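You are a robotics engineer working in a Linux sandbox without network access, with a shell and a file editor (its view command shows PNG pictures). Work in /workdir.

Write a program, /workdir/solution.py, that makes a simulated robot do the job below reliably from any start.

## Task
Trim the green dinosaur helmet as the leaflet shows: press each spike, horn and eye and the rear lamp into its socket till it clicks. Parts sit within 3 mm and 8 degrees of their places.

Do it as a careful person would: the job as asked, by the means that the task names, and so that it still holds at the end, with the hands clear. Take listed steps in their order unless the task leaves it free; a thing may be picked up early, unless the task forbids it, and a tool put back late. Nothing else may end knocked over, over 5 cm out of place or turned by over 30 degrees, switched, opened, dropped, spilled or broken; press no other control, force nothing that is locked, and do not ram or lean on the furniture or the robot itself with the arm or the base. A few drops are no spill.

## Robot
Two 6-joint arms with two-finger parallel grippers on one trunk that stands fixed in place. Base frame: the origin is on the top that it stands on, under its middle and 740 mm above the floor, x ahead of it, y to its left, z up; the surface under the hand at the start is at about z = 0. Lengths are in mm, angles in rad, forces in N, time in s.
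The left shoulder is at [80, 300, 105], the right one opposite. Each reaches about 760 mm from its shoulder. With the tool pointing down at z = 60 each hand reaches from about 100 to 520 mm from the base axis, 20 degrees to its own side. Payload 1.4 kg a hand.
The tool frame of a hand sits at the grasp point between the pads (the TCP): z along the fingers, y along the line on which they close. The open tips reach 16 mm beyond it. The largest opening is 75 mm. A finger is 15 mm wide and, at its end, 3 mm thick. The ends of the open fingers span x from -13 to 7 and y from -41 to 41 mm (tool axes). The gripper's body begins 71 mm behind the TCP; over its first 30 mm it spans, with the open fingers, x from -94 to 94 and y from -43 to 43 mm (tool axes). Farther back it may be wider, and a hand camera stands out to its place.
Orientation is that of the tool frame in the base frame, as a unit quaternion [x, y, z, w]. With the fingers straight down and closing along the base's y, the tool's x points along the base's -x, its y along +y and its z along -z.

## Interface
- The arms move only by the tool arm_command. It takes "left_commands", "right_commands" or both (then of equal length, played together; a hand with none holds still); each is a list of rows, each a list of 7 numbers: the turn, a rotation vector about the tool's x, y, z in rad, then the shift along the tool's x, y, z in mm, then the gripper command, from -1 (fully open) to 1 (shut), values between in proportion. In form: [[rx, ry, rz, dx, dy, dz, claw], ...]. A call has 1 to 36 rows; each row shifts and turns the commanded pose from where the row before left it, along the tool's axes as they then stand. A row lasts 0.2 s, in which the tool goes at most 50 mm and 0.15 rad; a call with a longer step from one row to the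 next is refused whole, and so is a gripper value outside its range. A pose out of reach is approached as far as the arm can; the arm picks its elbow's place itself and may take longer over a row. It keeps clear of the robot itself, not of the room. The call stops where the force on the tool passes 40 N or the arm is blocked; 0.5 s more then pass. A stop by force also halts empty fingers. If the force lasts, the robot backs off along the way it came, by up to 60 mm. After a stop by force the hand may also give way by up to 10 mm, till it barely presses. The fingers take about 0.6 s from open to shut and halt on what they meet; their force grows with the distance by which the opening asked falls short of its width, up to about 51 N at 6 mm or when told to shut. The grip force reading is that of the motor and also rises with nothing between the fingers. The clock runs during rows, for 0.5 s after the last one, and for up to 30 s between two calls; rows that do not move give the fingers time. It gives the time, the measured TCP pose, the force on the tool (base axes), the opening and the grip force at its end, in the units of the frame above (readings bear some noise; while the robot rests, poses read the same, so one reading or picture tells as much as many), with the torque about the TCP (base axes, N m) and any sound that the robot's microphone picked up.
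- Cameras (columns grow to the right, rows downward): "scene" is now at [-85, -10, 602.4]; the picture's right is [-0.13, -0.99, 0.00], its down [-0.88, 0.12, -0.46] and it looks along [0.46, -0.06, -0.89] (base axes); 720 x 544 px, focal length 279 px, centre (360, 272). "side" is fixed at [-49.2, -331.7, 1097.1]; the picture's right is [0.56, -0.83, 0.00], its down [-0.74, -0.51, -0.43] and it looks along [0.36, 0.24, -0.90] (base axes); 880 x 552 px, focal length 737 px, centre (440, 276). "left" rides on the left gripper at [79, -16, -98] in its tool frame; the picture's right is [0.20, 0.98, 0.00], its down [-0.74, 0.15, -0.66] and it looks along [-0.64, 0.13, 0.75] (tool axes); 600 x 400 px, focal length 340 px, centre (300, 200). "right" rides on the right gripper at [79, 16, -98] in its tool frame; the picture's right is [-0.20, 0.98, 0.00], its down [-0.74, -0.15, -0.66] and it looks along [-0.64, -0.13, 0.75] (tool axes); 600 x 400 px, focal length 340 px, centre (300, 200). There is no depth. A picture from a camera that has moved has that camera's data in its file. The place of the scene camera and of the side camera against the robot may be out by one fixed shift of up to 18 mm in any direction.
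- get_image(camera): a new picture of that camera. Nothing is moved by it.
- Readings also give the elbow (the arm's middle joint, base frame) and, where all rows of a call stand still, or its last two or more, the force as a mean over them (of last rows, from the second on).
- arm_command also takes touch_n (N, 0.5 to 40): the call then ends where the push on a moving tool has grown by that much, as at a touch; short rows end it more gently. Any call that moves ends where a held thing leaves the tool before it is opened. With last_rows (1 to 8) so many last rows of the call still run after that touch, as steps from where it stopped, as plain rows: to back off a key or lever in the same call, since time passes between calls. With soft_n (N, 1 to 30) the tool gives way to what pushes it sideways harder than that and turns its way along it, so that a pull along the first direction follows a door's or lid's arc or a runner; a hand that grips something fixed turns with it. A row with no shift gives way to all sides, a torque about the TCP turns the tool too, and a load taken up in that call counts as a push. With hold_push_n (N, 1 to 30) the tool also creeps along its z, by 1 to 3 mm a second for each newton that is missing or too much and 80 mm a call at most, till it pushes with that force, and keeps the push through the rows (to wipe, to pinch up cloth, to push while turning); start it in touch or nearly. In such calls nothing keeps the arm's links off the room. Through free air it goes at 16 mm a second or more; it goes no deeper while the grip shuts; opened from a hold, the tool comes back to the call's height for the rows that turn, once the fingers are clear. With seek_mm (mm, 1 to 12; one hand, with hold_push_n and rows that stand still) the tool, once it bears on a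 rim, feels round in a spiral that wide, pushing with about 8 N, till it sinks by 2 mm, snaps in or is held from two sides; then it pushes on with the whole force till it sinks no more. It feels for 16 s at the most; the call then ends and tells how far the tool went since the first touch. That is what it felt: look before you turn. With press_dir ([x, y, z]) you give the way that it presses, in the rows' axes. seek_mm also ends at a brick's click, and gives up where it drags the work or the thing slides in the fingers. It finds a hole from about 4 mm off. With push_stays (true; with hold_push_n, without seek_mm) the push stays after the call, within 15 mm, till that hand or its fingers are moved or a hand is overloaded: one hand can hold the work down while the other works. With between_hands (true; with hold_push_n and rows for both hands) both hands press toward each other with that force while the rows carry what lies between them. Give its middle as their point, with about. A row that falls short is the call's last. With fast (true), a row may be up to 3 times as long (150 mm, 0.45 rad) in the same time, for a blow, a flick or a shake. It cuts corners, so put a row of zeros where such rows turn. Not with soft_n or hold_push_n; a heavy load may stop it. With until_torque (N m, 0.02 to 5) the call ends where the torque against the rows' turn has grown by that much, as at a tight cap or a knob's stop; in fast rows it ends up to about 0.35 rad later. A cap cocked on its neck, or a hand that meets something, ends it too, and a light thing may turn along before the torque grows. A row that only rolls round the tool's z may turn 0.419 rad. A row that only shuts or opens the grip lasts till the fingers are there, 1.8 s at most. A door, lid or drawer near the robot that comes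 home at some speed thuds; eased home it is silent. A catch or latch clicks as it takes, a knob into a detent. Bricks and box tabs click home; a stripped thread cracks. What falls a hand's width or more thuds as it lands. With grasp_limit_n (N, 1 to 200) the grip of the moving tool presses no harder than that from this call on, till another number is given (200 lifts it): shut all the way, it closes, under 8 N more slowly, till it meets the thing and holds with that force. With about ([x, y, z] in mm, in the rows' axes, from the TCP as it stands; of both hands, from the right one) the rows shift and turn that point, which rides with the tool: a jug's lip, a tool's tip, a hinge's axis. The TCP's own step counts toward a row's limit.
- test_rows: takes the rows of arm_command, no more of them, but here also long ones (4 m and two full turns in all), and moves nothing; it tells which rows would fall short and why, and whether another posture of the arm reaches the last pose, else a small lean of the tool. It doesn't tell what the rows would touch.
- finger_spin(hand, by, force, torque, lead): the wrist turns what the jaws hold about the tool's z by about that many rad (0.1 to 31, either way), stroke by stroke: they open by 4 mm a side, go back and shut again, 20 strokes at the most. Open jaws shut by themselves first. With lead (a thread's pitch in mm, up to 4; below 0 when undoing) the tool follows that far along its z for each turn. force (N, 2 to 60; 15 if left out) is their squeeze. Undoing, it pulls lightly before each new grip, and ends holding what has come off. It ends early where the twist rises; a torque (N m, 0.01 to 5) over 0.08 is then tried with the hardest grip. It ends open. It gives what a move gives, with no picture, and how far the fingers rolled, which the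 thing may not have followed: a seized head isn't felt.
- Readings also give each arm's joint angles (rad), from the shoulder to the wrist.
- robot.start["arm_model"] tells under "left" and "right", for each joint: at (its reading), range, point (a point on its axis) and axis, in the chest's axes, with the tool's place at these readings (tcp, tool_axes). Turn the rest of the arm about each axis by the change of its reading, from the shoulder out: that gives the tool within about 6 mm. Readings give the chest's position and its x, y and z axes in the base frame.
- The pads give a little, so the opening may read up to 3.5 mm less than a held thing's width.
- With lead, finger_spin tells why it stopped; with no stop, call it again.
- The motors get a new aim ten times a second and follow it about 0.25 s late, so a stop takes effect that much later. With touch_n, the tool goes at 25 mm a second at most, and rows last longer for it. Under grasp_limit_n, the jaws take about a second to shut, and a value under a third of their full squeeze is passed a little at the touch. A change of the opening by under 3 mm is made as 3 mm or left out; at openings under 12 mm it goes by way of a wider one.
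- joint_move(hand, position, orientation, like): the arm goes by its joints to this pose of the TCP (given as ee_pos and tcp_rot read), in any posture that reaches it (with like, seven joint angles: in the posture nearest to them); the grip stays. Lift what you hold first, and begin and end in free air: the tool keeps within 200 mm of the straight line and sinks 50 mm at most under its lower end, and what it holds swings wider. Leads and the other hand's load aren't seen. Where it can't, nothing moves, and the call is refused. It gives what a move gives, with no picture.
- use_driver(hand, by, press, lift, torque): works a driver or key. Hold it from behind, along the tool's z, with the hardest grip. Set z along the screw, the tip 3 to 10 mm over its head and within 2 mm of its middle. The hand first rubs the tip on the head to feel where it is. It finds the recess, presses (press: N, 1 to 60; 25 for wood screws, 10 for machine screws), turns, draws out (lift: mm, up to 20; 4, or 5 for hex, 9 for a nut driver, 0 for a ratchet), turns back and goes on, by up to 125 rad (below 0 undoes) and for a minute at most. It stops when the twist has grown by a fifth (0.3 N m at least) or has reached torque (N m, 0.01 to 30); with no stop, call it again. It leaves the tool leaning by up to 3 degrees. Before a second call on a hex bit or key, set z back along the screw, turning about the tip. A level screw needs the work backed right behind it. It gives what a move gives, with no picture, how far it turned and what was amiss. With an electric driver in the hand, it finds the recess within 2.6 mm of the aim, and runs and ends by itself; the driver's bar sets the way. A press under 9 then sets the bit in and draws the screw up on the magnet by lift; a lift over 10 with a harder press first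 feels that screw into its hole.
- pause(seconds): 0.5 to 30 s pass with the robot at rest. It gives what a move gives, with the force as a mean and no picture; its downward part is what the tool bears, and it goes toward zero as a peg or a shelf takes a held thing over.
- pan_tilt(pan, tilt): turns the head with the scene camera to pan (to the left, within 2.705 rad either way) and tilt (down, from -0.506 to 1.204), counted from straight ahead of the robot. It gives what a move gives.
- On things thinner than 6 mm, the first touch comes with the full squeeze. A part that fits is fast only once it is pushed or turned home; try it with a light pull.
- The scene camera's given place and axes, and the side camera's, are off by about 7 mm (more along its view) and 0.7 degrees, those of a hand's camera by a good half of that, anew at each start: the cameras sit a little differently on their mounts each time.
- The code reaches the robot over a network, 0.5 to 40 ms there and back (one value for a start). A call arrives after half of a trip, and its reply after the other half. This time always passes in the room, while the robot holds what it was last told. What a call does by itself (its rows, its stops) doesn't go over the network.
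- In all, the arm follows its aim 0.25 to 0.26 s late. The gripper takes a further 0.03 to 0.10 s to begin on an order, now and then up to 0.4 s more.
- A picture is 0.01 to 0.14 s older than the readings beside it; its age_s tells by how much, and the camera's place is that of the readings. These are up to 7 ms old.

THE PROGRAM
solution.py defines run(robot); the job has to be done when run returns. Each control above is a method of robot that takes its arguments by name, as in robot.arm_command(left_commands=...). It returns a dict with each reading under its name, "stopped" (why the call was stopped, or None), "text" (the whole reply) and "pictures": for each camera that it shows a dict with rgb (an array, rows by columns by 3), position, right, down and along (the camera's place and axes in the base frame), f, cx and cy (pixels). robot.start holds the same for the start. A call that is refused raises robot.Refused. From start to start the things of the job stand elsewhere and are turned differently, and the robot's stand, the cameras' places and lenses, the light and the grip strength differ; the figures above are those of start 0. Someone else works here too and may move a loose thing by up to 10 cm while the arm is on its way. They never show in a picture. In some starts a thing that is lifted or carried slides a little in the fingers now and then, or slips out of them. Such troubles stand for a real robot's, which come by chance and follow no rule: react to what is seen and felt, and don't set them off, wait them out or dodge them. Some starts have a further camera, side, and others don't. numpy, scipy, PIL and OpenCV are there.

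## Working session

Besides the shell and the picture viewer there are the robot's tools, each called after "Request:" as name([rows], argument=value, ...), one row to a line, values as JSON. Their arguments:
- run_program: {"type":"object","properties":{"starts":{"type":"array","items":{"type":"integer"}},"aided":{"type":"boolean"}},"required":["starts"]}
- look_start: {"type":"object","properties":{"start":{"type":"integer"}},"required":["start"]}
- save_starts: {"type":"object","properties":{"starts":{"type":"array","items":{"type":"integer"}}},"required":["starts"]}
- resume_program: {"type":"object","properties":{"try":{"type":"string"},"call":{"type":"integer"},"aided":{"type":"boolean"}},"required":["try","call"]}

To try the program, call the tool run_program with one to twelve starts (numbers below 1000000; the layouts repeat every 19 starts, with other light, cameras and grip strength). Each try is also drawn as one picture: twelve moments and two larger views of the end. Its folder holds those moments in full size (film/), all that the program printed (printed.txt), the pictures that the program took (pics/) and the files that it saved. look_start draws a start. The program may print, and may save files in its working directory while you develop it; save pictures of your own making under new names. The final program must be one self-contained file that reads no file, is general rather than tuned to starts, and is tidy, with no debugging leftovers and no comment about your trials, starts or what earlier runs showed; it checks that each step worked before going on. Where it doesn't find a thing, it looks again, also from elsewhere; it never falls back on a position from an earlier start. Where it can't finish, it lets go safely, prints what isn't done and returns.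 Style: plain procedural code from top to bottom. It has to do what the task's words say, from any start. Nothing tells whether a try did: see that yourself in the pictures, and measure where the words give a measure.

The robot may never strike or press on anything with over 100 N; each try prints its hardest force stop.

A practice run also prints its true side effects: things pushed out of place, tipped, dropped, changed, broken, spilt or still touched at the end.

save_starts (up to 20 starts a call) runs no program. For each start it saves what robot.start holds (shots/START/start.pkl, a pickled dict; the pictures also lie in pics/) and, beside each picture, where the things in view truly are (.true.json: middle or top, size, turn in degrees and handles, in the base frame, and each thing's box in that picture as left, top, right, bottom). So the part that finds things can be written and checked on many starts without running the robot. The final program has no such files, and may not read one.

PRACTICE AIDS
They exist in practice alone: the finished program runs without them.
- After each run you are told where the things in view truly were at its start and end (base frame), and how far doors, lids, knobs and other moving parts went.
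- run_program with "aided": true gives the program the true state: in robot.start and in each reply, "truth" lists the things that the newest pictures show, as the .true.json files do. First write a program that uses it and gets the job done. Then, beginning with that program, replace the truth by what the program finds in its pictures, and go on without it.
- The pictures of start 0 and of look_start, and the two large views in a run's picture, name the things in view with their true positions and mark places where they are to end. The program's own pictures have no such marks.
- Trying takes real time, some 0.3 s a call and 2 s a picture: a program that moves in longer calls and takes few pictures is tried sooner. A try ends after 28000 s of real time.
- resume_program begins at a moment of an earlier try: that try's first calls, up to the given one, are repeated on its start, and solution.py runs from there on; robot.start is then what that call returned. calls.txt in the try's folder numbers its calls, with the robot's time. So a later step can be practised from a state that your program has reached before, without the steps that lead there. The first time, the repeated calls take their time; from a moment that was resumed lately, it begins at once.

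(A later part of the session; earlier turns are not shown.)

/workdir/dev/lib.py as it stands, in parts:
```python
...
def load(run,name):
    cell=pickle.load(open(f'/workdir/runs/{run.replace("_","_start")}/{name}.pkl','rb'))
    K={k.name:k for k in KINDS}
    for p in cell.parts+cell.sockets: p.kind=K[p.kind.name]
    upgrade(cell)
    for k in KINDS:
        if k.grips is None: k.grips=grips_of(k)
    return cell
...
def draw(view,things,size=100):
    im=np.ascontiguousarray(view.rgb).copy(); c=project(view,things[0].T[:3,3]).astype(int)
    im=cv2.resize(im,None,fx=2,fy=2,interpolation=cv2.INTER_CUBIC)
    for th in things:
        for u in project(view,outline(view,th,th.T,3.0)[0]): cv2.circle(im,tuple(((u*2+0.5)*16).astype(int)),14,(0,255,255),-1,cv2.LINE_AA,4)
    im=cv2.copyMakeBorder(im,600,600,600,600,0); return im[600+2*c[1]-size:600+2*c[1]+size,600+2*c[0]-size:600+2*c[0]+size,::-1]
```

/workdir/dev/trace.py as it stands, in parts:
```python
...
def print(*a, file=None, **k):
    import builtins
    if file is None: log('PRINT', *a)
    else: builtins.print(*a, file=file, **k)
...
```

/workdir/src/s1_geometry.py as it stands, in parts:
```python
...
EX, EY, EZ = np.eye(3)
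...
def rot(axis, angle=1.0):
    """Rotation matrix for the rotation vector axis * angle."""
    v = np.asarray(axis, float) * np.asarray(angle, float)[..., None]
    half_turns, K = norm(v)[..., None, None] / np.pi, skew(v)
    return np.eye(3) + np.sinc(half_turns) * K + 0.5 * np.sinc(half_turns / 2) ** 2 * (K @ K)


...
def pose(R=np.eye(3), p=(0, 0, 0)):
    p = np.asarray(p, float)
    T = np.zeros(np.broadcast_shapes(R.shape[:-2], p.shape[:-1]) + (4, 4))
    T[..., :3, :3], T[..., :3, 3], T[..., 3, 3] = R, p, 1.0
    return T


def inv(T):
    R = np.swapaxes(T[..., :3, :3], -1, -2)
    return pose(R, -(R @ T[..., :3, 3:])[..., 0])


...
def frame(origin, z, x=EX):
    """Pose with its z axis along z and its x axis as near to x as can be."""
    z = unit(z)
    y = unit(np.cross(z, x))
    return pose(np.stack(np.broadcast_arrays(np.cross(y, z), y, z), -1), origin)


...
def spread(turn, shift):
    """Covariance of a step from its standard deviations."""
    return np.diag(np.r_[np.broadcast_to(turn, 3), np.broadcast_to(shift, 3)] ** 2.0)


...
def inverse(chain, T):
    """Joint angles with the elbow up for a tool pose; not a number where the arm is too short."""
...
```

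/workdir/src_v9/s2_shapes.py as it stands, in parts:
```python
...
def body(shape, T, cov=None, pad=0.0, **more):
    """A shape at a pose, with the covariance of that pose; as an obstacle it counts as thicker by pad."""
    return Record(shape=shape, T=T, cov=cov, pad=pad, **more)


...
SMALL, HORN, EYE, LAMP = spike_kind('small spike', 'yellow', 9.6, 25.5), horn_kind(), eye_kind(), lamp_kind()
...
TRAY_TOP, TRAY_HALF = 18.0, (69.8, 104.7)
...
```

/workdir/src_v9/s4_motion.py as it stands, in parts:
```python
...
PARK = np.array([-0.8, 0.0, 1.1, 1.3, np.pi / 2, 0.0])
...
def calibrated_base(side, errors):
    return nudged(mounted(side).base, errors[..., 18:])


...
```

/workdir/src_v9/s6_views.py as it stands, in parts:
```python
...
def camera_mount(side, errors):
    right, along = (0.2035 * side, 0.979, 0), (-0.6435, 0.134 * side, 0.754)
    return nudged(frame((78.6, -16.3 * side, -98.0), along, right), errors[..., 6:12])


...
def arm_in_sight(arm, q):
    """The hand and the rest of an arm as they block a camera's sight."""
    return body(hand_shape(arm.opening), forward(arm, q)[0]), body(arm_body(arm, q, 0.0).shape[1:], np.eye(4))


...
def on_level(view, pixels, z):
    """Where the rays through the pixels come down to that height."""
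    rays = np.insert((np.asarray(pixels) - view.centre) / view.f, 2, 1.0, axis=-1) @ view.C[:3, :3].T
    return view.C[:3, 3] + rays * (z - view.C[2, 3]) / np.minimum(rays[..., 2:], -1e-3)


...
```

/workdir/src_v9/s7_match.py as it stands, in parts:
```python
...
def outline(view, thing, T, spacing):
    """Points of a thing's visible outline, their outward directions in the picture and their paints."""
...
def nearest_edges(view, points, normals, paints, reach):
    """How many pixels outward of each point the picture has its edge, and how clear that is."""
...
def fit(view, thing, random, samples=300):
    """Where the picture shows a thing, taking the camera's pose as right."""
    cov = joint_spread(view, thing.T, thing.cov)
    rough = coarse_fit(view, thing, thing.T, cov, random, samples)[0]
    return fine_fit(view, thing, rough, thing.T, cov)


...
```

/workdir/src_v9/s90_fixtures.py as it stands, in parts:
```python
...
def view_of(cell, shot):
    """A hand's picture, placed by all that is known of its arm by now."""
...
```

View /workdir/v/a.jpg

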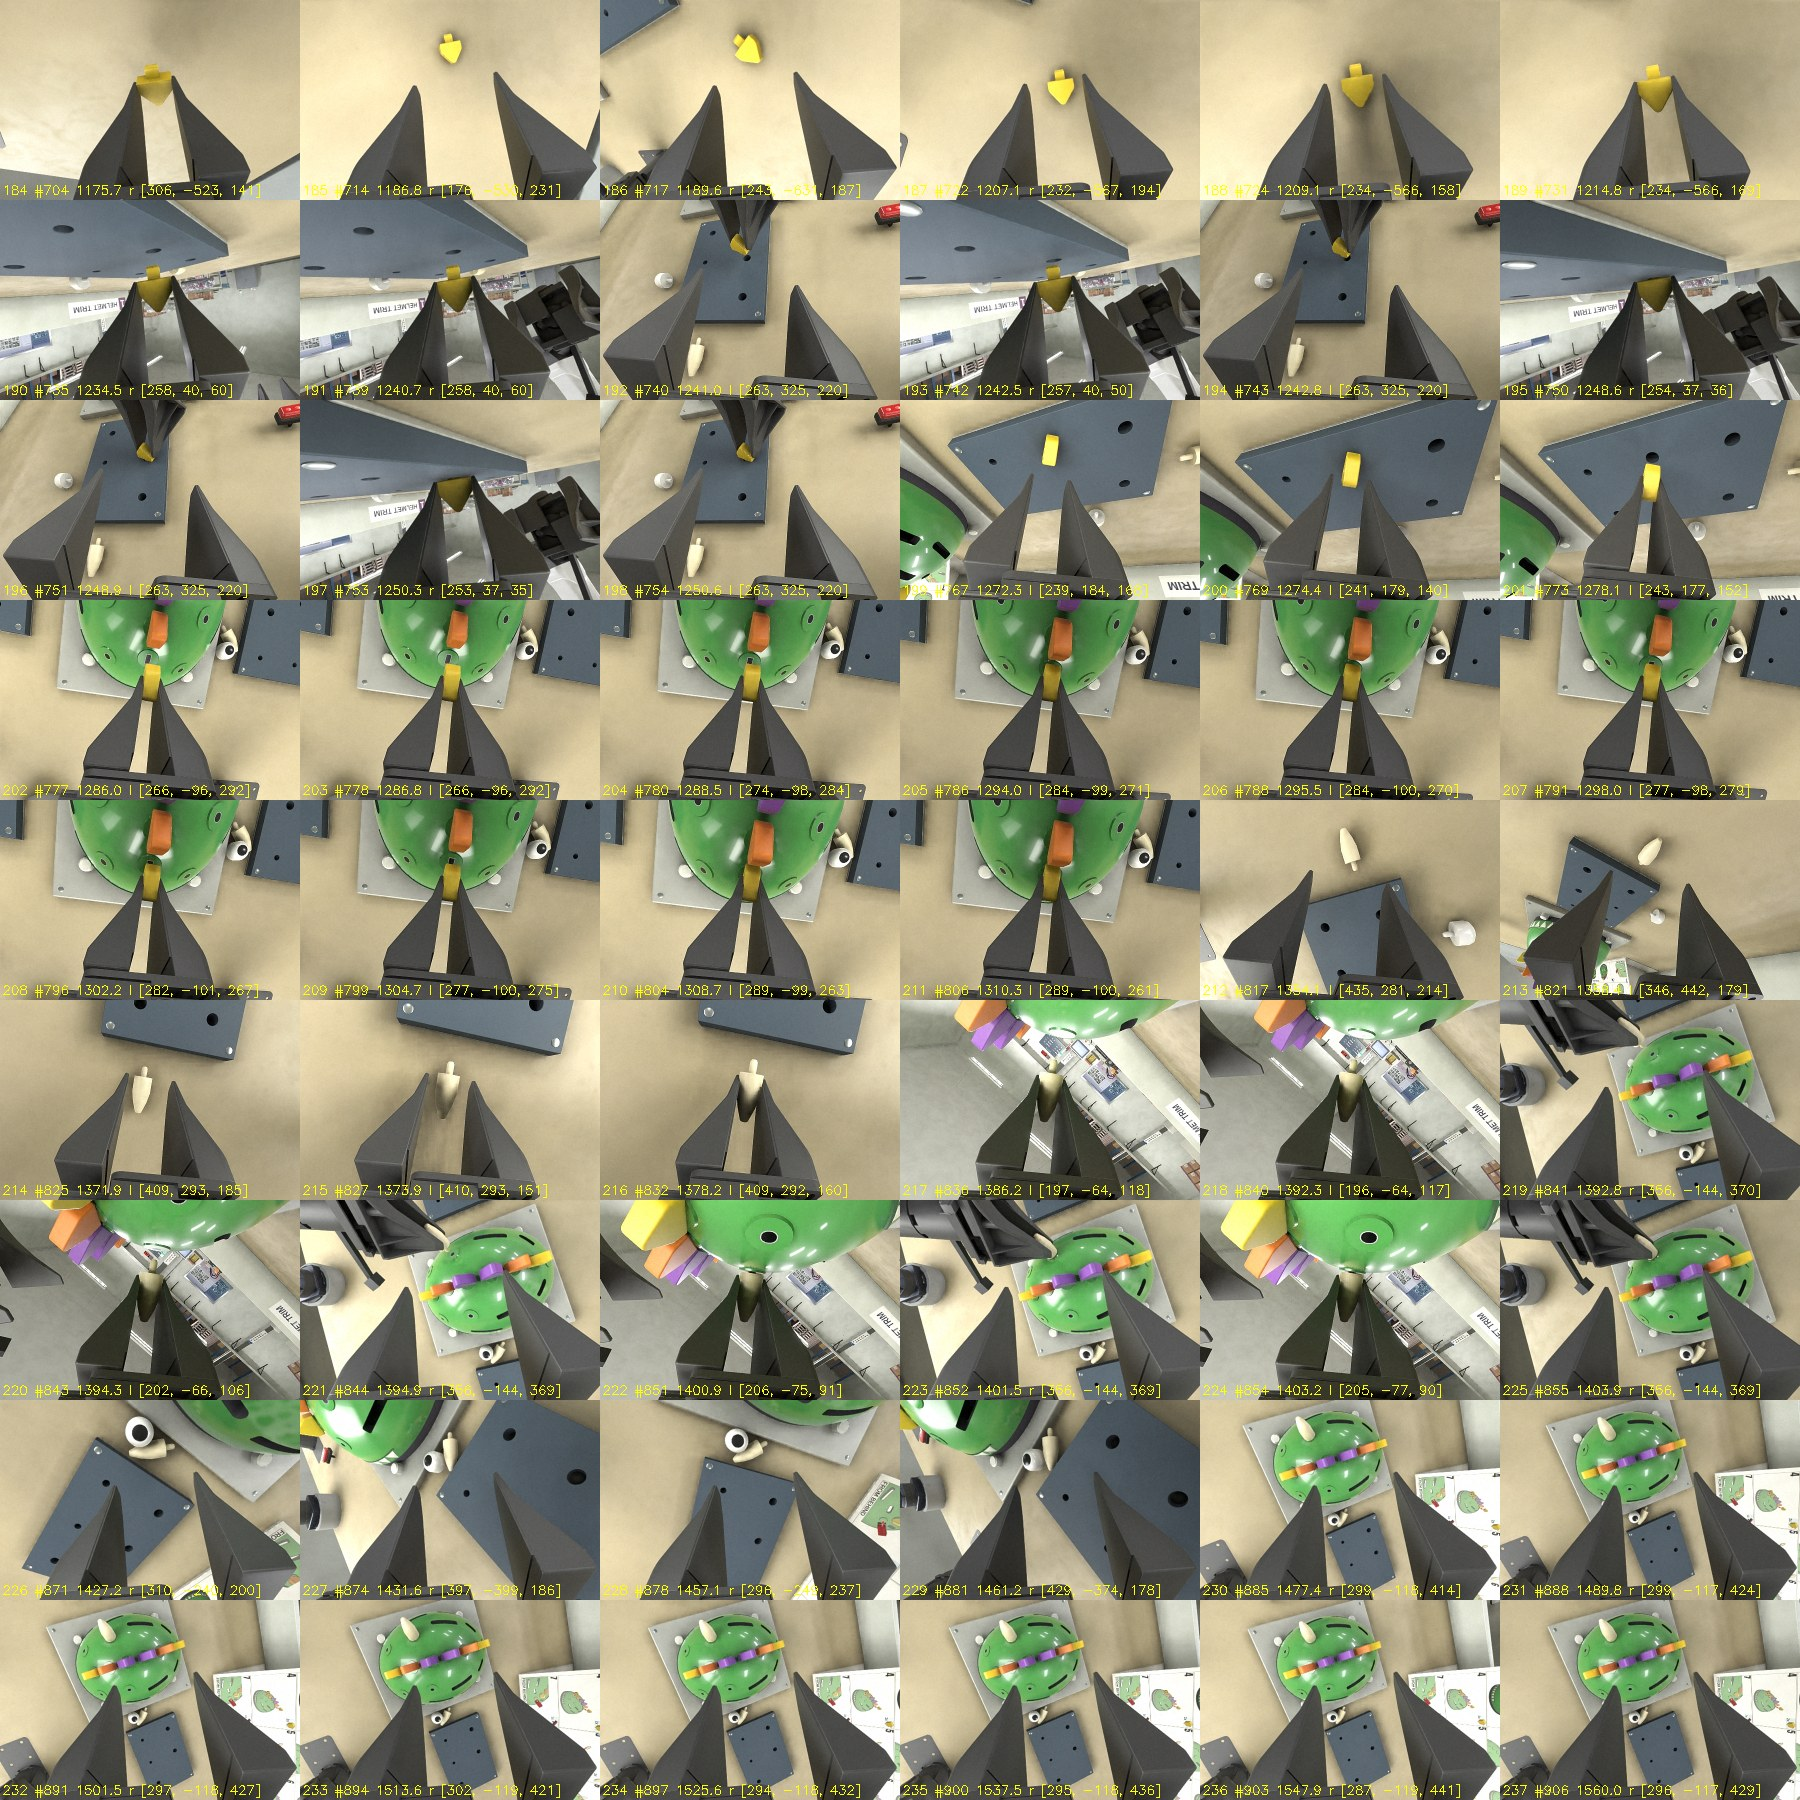

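View /workdir/v/b.jpg

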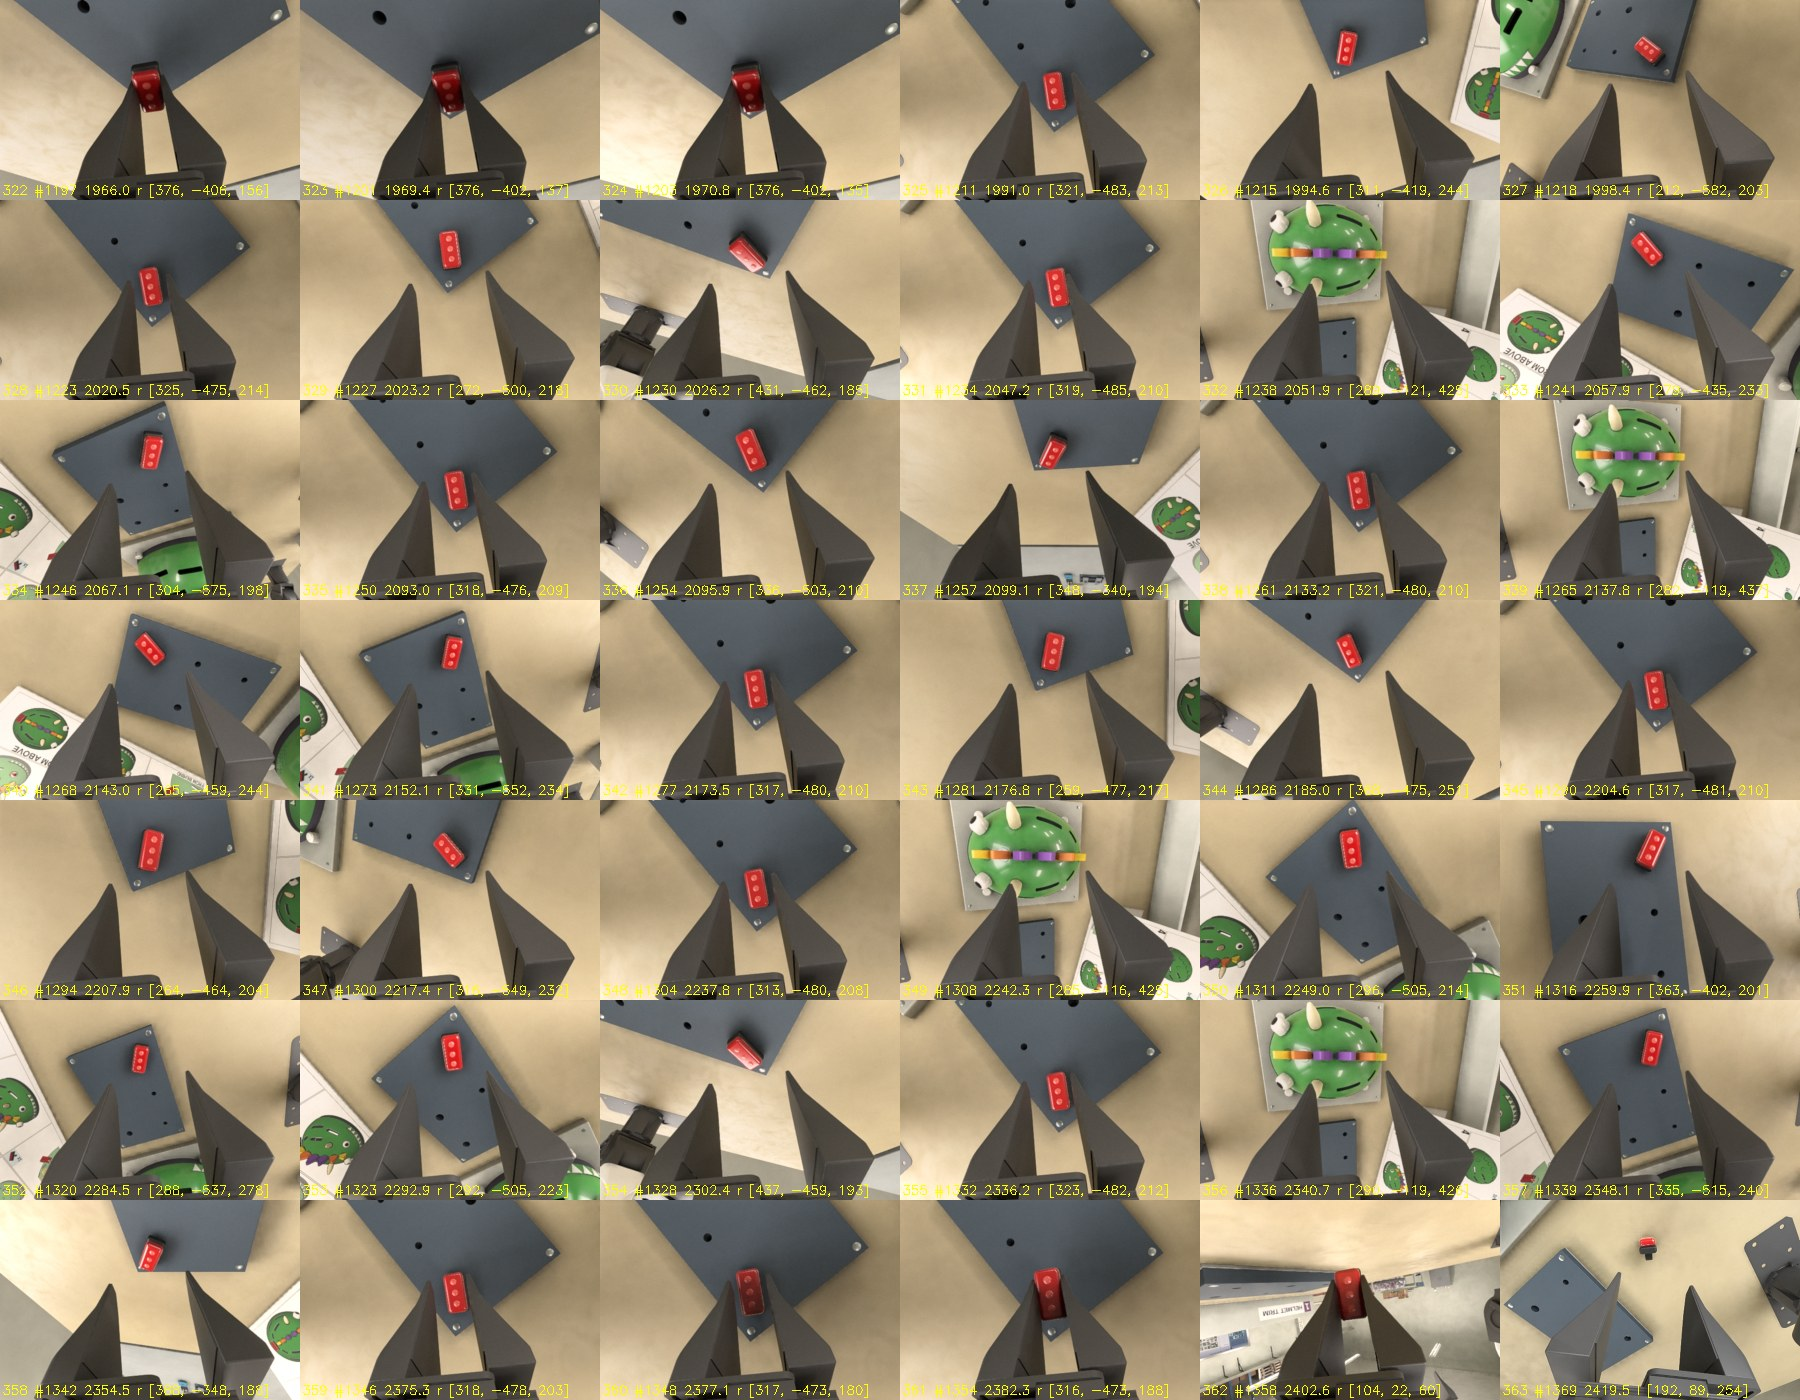

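```bash
cd /workdir/dev; cat ../src/s7_match.py; sed -n 133,150p ../src/s90_fixtures.py; grep -n "^LAMP" -B14 -A6 ../src/s2_shapes.py
```

```text
# ---------------------------------------------------------------- matching outlines to a picture
# Each paint has a mix of red, green and blue in which it is brighter than what surrounds it, and the step in
# that mix that makes a fair edge. Cream is so near to the table's colour that a step either way counts; so is
# white in the shade of a hand.

PAINTS = {'purple': ((0.3, -1.2, 0.8), 12), 'orange': ((1.0, -0.4, -0.9), 14), 'yellow': ((0.4, 0.6, -1.5), 14),
          'red': ((1.0, -1.2, -0.1), 12), 'white': ((-0.3, 0.0, 1.0), 7), 'black': ((-0.5, -0.4, -0.1), 12),
          'cream': ((0.4, 0.4, 0.2), 4), 'green': ((-0.9, 1.0, -0.1), 7), 'socket': ((0.5, -1.0, 0.5), 8),
          'vent': ((0.5, -1.0, 0.5), 8), 'blue': ((-1.0, 0.0, 0.8), 7), 'hole': ((0.0, -0.4, -0.6), 7),
          'paper': ((0.2, 0.2, 0.6), 10)}


def paint_drop(view, paint, pixels, normals, reach):
    """How much a paint's mix drops across each pixel, in units of a fair edge."""
    if (paint, reach) not in view.layers:
        mix, fair = PAINTS[paint]
        layer = np.float32(view.rgb) @ np.float32(mix) / fair
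        view.layers[paint, reach] = cv2.GaussianBlur(layer, (0, 0), 0.2 + 0.5 * reach)
    layer = view.layers[paint, reach]
    return sample(layer, pixels - reach * normals) - sample(layer, pixels + reach * normals)


def edge_steps(view, paints, pixels, normals, reach):
    """How clear an edge of its paint the picture has at each pixel."""
    steps = np.zeros(pixels.shape[:-1], np.float32)
    for paint in set(paints):
        where = pixels[..., paints == paint, :], normals[paints == paint], reach
        step = paint_drop(view, paint, *where)
        if paint == 'cream' or paint == 'white' and view.shaded:
            step = np.maximum(step, abs(paint_drop(view, 'cream', *where)) * (1.0 if paint == 'cream' else 0.6))
        steps[..., paints == paint] = step
    return steps


def outline(view, thing, T, spacing):
    """Points of a thing's visible outline, their outward directions in the picture and their paints."""
    eye = apply(inv(T), view.C[:3, 3])
    points, planes, paints = [np.zeros((0, 3))], [np.zeros((0, 3))], []
    for piece in thing.shape:
        if piece.paint is None or piece.facing is not None and unit(eye - piece.points[0]) @ piece.facing < 0.35:
            continue
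        edges = piece.edges
        if piece.facing is None:
            edges = edges[(piece.faces @ np.append(eye, 1)).prod(1) < 0]
        a, b = edges[:, 0] - eye, edges[:, 1] - eye
        along = np.r_[0, np.cumsum(norm(unit(a) - unit(b))) * view.f]
        count = int(along[-1] / spacing) + 4 if len(edges) else 0
        evenly = (np.arange(count) + 0.5) / max(count, 1) * along[-1]
        edge, share = np.divmod(np.interp(evenly, along, range(len(along))), 1)
        a, b = a[edge.astype(int)], b[edge.astype(int)]
        found, plane = eye + a + share[:, None] * (b - a), np.cross(a, b)
        plane *= np.sign(plane @ (eye - piece.points.mean(0)))[:, None]
        keep = np.ones(count, bool)
        for other in solids(thing.shape) if piece.facing is None else []:
            if other is not piece:
                keep &= ~hidden(eye, found, [body([other], np.eye(4))], 0.3, 0.5, beyond=other.paint == piece.paint)
        points.append(found[keep])
        planes.append(plane[keep])
        paints += [piece.paint] * keep.sum()
    points, paints = apply(T, np.vstack(points)), np.array(paints, str)
    normals = unit((np.vstack(planes) @ T[:3, :3].T @ view.C[:3, :3])[:, :2])
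    keep = ~covered(view, points, getattr(thing, 'stands_for', thing))
    outlines = [outline(view, part, T @ part.socket.T, spacing) for part in getattr(thing, 'trim', ())]
    return [np.concatenate(all_of) for all_of in zip((points[keep], normals[keep], paints[keep]), *outlines)]


def pixel_slopes(view, T, points):
    """How the points' pixels move with a step of the thing's pose."""
    local = apply(inv(view.C), points)
    slant = -local[:, :2, None] / local[:, 2:, None]
    lens = np.concatenate([np.broadcast_to(np.eye(2), (len(points), 2, 2)), slant], 2)
    moves = np.concatenate([-skew(points - T[:3, 3]), np.broadcast_to(np.eye(3), (len(points), 3, 3))], 2)
    return view.f / local[:, 2:, None] * lens @ view.C[:3, :3].T @ moves


def support(steps):
    return steps / (1 + abs(steps))


def coarse_fit(view, thing, T, cov, random, samples):
    """Search the poses that the covariance allows, from coarse to fine; gives the best and its score."""
    points, normals, paints = outline(view, thing, T, 5.0)
    if len(points) < 8:
        return T, -1.0
    few = random.permutation(len(points))[:160]
    points, normals, paints = points[few], normals[few], paints[few]
    pixels, slopes = project(view, points), pixel_slopes(view, T, points) @ np.linalg.cholesky(cov)
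    middle, shape = np.zeros(6), np.eye(6)
    for _ in range(6):
        blur = np.sqrt(((np.einsum('ni,nij->nj', normals, slopes) @ shape) ** 2).sum(1).mean())
        tries = middle + np.r_[[np.zeros(6)], random.normal(0, 1.2, (samples, 6))] @ shape.T
        moved = pixels + (tries @ slopes.reshape(-1, 6).T).reshape(len(tries), -1, 2)
        steps = edge_steps(view, paints, moved, normals, 2 if blur < 6 else 4 if blur < 14 else 8)
        scores = (support(steps / 2) * in_picture(view, moved, 0)).mean(1) - 0.004 * (tries ** 2).sum(1)
        best = tries[np.argsort(-scores)[:max(samples // 25, 10)]]
        middle, shape = best[:3].mean(0), np.linalg.cholesky(np.cov(best.T) + 0.15 * shape @ shape.T)
        if blur < 2.0:
            break
    return nudged(T, np.linalg.cholesky(cov) @ best[0]), scores.max()


def nearest_edges(view, points, normals, paints, reach):
    """How many pixels outward of each point the picture has its edge, and how clear that is."""
    offsets = np.arange(-reach - 1, reach + 1.1, 0.5)
    pixels = project(view, points) + offsets[:, None, None] * normals
    beside = np.array([-1, 0, 1])[:, None, None, None] * normals[:, ::-1] * (1.2, -1.2)
    steps = edge_steps(view, paints, pixels + beside, normals, 1).mean(0)
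    before, here, after = steps[:-2], steps[1:-1], steps[2:]
    liking = support(here) * ((here >= before) & (here > after)) * np.exp(-0.5 * (offsets[1:-1, None] / reach) ** 2)
    at = liking.argmax(0), np.arange(len(points))
    bend = np.minimum(before[at] - 2 * here[at] + after[at], -1e-6)
    misses = offsets[1:-1][at[0]] + 0.25 * np.clip((before[at] - after[at]) / bend, -2, 2)
    return misses, np.where(liking[at] > 0, support(here[at]), 0)


def fine_fit(view, thing, T, expected, cov):
    """Pull the outline onto the nearest edges; gives the pose, what the edges tell of it and how well they fit.

    Blur and shading make each paint look a little larger or smaller than it is, which must not count as depth.
    """
    for turn, reach in enumerate((4.0, 3.0, 2.5, 2.0, 1.5, 1.5)):
        if turn % 2 == 0:
            points, normals, paints = outline(view, thing, T, 3.0)
            local = apply(inv(T), points)
        if len(points) < 12:
            return Record(T=expected, told=np.zeros((6, 6)), score=0.0, count=0)
        points = apply(T, local)
        blur = np.hypot(0.45, 0.2 * view.f / norm(points - view.C[:3, 3]))
        misses, strength = nearest_edges(view, points, normals, paints, reach)
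        weights = (strength / blur) ** 2 / (1 + (misses / (0.8 * reach * blur)) ** 2) * min(1.0, 150 / len(points))
        slopes = np.einsum('ni,nij->nj', normals, pixel_slopes(view, T, points))
        weighted = slopes * weights[:, None]
        for same in paints == np.unique(paints)[:, None]:
            shares = weights[same] / (weights[same].sum() + 0.4 ** -2)
            misses[same] -= shares @ misses[same]
            weighted[same] -= np.outer(shares, weighted[same].sum(0))
        told, prior = weighted.T @ slopes, np.linalg.inv(cov)
        pull = slopes.T @ (weights * misses) + prior @ step_between(T, expected)
        T = nudged(T, np.linalg.solve(told + prior, pull))
    return Record(T=T, told=told, score=(strength * np.exp(-0.125 * (misses / blur) ** 2)).mean(), count=len(points))


def joint_spread(view, T, cov):
    arm = lever(T[:3, 3] - view.C[:3, 3])
    return cov + arm @ view.cov @ arm.T


def fit(view, thing, random, samples=300):
    """Where the picture shows a thing, taking the camera's pose as right."""
    cov = joint_spread(view, thing.T, thing.cov)
    rough = coarse_fit(view, thing, thing.T, cov, random, samples)[0]
    return fine_fit(view, thing, rough, thing.T, cov)


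def adopt(view, thing, found, camera=True):
    """Share what a fit found between the thing's pose and the camera's, by how unsure each was."""
    arm, cov = lever(thing.T[:3, 3] - view.C[:3, 3]), joint_spread(view, thing.T, thing.cov)
    gain = np.linalg.solve(np.eye(6) + found.told @ cov, found.told)
    thing.T = nudged(thing.T, thing.cov @ np.linalg.solve(cov, step_between(thing.T, found.T)))
    thing.cov = thing.cov - thing.cov @ gain @ thing.cov
    if camera:
        view.C = thing.T @ inv(found.T) @ view.C
        view.cov = view.cov - view.cov @ arm.T @ gain @ arm @ view.cov
def view_of(cell, shot):
    """A hand's picture, placed by all that is known of its arm by now."""
    arm = shot.arm
    q, slopes = shot.q + joint_errors(arm.side, shot.q, arm.errors), camera_slopes(arm, shot.q)[1]
    hand = body(hand_shape(shot.opening), forward(arm, q)[0], spread(1e-5, 1e-3))
    upper_arm = body(arm_body(arm, q, 0.0).shape[-1:], np.eye(4))
    blockers = [(hand, 1.5), (upper_arm, 1.0), *zip(shot.other, (2.5, 5.0))] + [(thing, 0.0) for thing in cell.fixtures]
    view = new_view(shot.picture, hand.T @ camera_mount(arm.side, arm.errors),
                    slopes @ arm.errors_cov @ slopes.T + play_spread(slopes), blockers, cell.parts)
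    view.hand = hand
    if arm.held is not None:
        arm.held.T = hand.T @ arm.in_hand
    return view


def look(cell, arm):
    return view_of(cell, take_shot(cell, arm))
```

```bash
cd /workdir/dev; cat > w3.py <<'EOF'
from p3 import *
cell=load('031_51','survey')
d='/workdir/runs/034_start204'
files=sorted([f for f in glob.glob(d+'/pics/*.png') if not f.split('/')[-1].startswith('000')],key=lambda f:int(f.split('/')[-1].split('_')[0]))
arm=cell.arms[1]; other=cell.arms[0]; cell.fixtures=[]; cell.parts=[]
for a in cell.arms: a.errors=np.zeros(24); a.base=calibrated_base(a.side,a.errors)
ims=[]
for k,op in ((325,34),(328,34),(331,34),(335,34),(338,34),(342,34),(355,34),(359,34),(326,60),(329,60)):
    f=files[k]; pic=json.load(open(f[:-3]+'json')); pic['rgb']=cv2.imread(f)[:,:,::-1].copy()
    C=frame(pic['position'],pic['along'],pic['right']); q=inverse(arm,C@inv(camera_mount(arm.side,arm.errors)))
    view=view_of(cell,Record(arm=arm,q=q,opening=op,other=arm_in_sight(other,PARK),picture=pic)); view.shaded=True; view.cov=spread(0.001,0.3)
    r=pic['rgb'].astype(float); m=(r[...,0]-r[...,1]>90); px=np.argwhere(m).mean(0)[::-1]
    best=None
    for yaw in np.arange(12)*np.pi/12:
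        p=on_level(view,px,TRAY_TOP+14); p[2]=TRAY_TOP
        g=body(LAMP.shape,pose(rot(EZ,yaw),p),spread((0.06,0.06,0.14),(3,3,6)))
        fd=fit(view,g,cell.random,700)
        if best is None or fd.score>best.score: best=fd
    g.T=best.T
    pts,nor,pa=outline(view,g,g.T,3.0); mi,st=nearest_edges(view,pts,nor,pa,1.5)
    print(k,round(best.score,2),best.count,{p:(int((pa==p).sum()),round(st[pa==p].mean(),2)) for p in set(pa)})
    ims.append(draw(view,[g],120))
cv2.imwrite('/workdir/v/a.jpg',np.vstack([np.hstack(ims[:5]),np.hstack(ims[5:])]))
EOF
OMP_NUM_THREADS=1 python w3.py; grep -n "LAMP" ../src/s2_shapes.py; grep -n "def lamp" -A12 ../src/s2_shapes.py
```

```text
325 0.36 148 {np.str_('black'): (76, np.float32(0.3)), np.str_('red'): (72, np.float32(0.48))}
328 0.38 141 {np.str_('black'): (77, np.float32(0.3)), np.str_('red'): (73, np.float32(0.49))}
331 0.54 109 {np.str_('black'): (44, np.float32(0.05)), np.str_('red'): (73, np.float32(0.82))}
335 0.38 146 {np.str_('black'): (74, np.float32(0.34)), np.str_('red'): (70, np.float32(0.5))}
338 0.47 109 {np.str_('black'): (52, np.float32(0.38)), np.str_('red'): (56, np.float32(0.61))}
342 0.37 144 {np.str_('black'): (74, np.float32(0.35)), np.str_('red'): (70, np.float32(0.48))}
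355 0.56 104 {np.str_('black'): (54, np.float32(0.04)), np.str_('red'): (73, np.float32(0.82))}
359 0.39 119 {np.str_('black'): (78, np.float32(0.49)), np.str_('red'): (74, np.float32(0.49))}
326 0.57 95 {np.str_('black'): (35, np.float32(0.23)), np.str_('red'): (60, np.float32(0.83))}
329 0.56 107 {np.str_('black'): (40, np.float32(0.23)), np.str_('red'): (67, np.float32(0.81))}
144:SMALL, HORN, EYE, LAMP = spike_kind('small spike', 'yellow', 9.6, 25.5), horn_kind(), eye_kind(), lamp_kind()
145:KINDS = [TALL, MEDIUM, SMALL, HORN, EYE, LAMP]
156:         + [(LAMP, CREST[6])])
134:def lamp_kind():
135-    shape = [slab(10.8, 20.6, 0, 8.7, 1.3, 'black'), slab(9.4, 19.1, 8.7, 17.2, 1.9, 'red'), tab('black')]
136-    rests = [np.eye(3), rot(EX, np.radians(28)), rot(EY, np.pi / 2), rot(EX, np.pi / 2), rot(EX, np.pi)]
137-    pinches = [pinch(turn, width - narrower, np.arange(-7, 8, 2), np.arange(low, low + 7, 2), grade)
138-               for turn, width in ((0.0, 41.2), (np.pi / 2, 21.6))
139-               for narrower, low, grade in ((0.0, 2, FIRM), (2.0, 9, ROUGH))]
140-    return part_kind('lamp', 'red', 17.2, shape, rests, rests[2:4], pinches)
141-
142-
143-TALL, MEDIUM = spike_kind('tall spike', 'purple', 16.5, 40.2), spike_kind('medium spike', 'orange', 12.7, 32.5)
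144-SMALL, HORN, EYE, LAMP = spike_kind('small spike', 'yellow', 9.6, 25.5), horn_kind(), eye_kind(), lamp_kind()
145-KINDS = [TALL, MEDIUM, SMALL, HORN, EYE, LAMP]
146-
```

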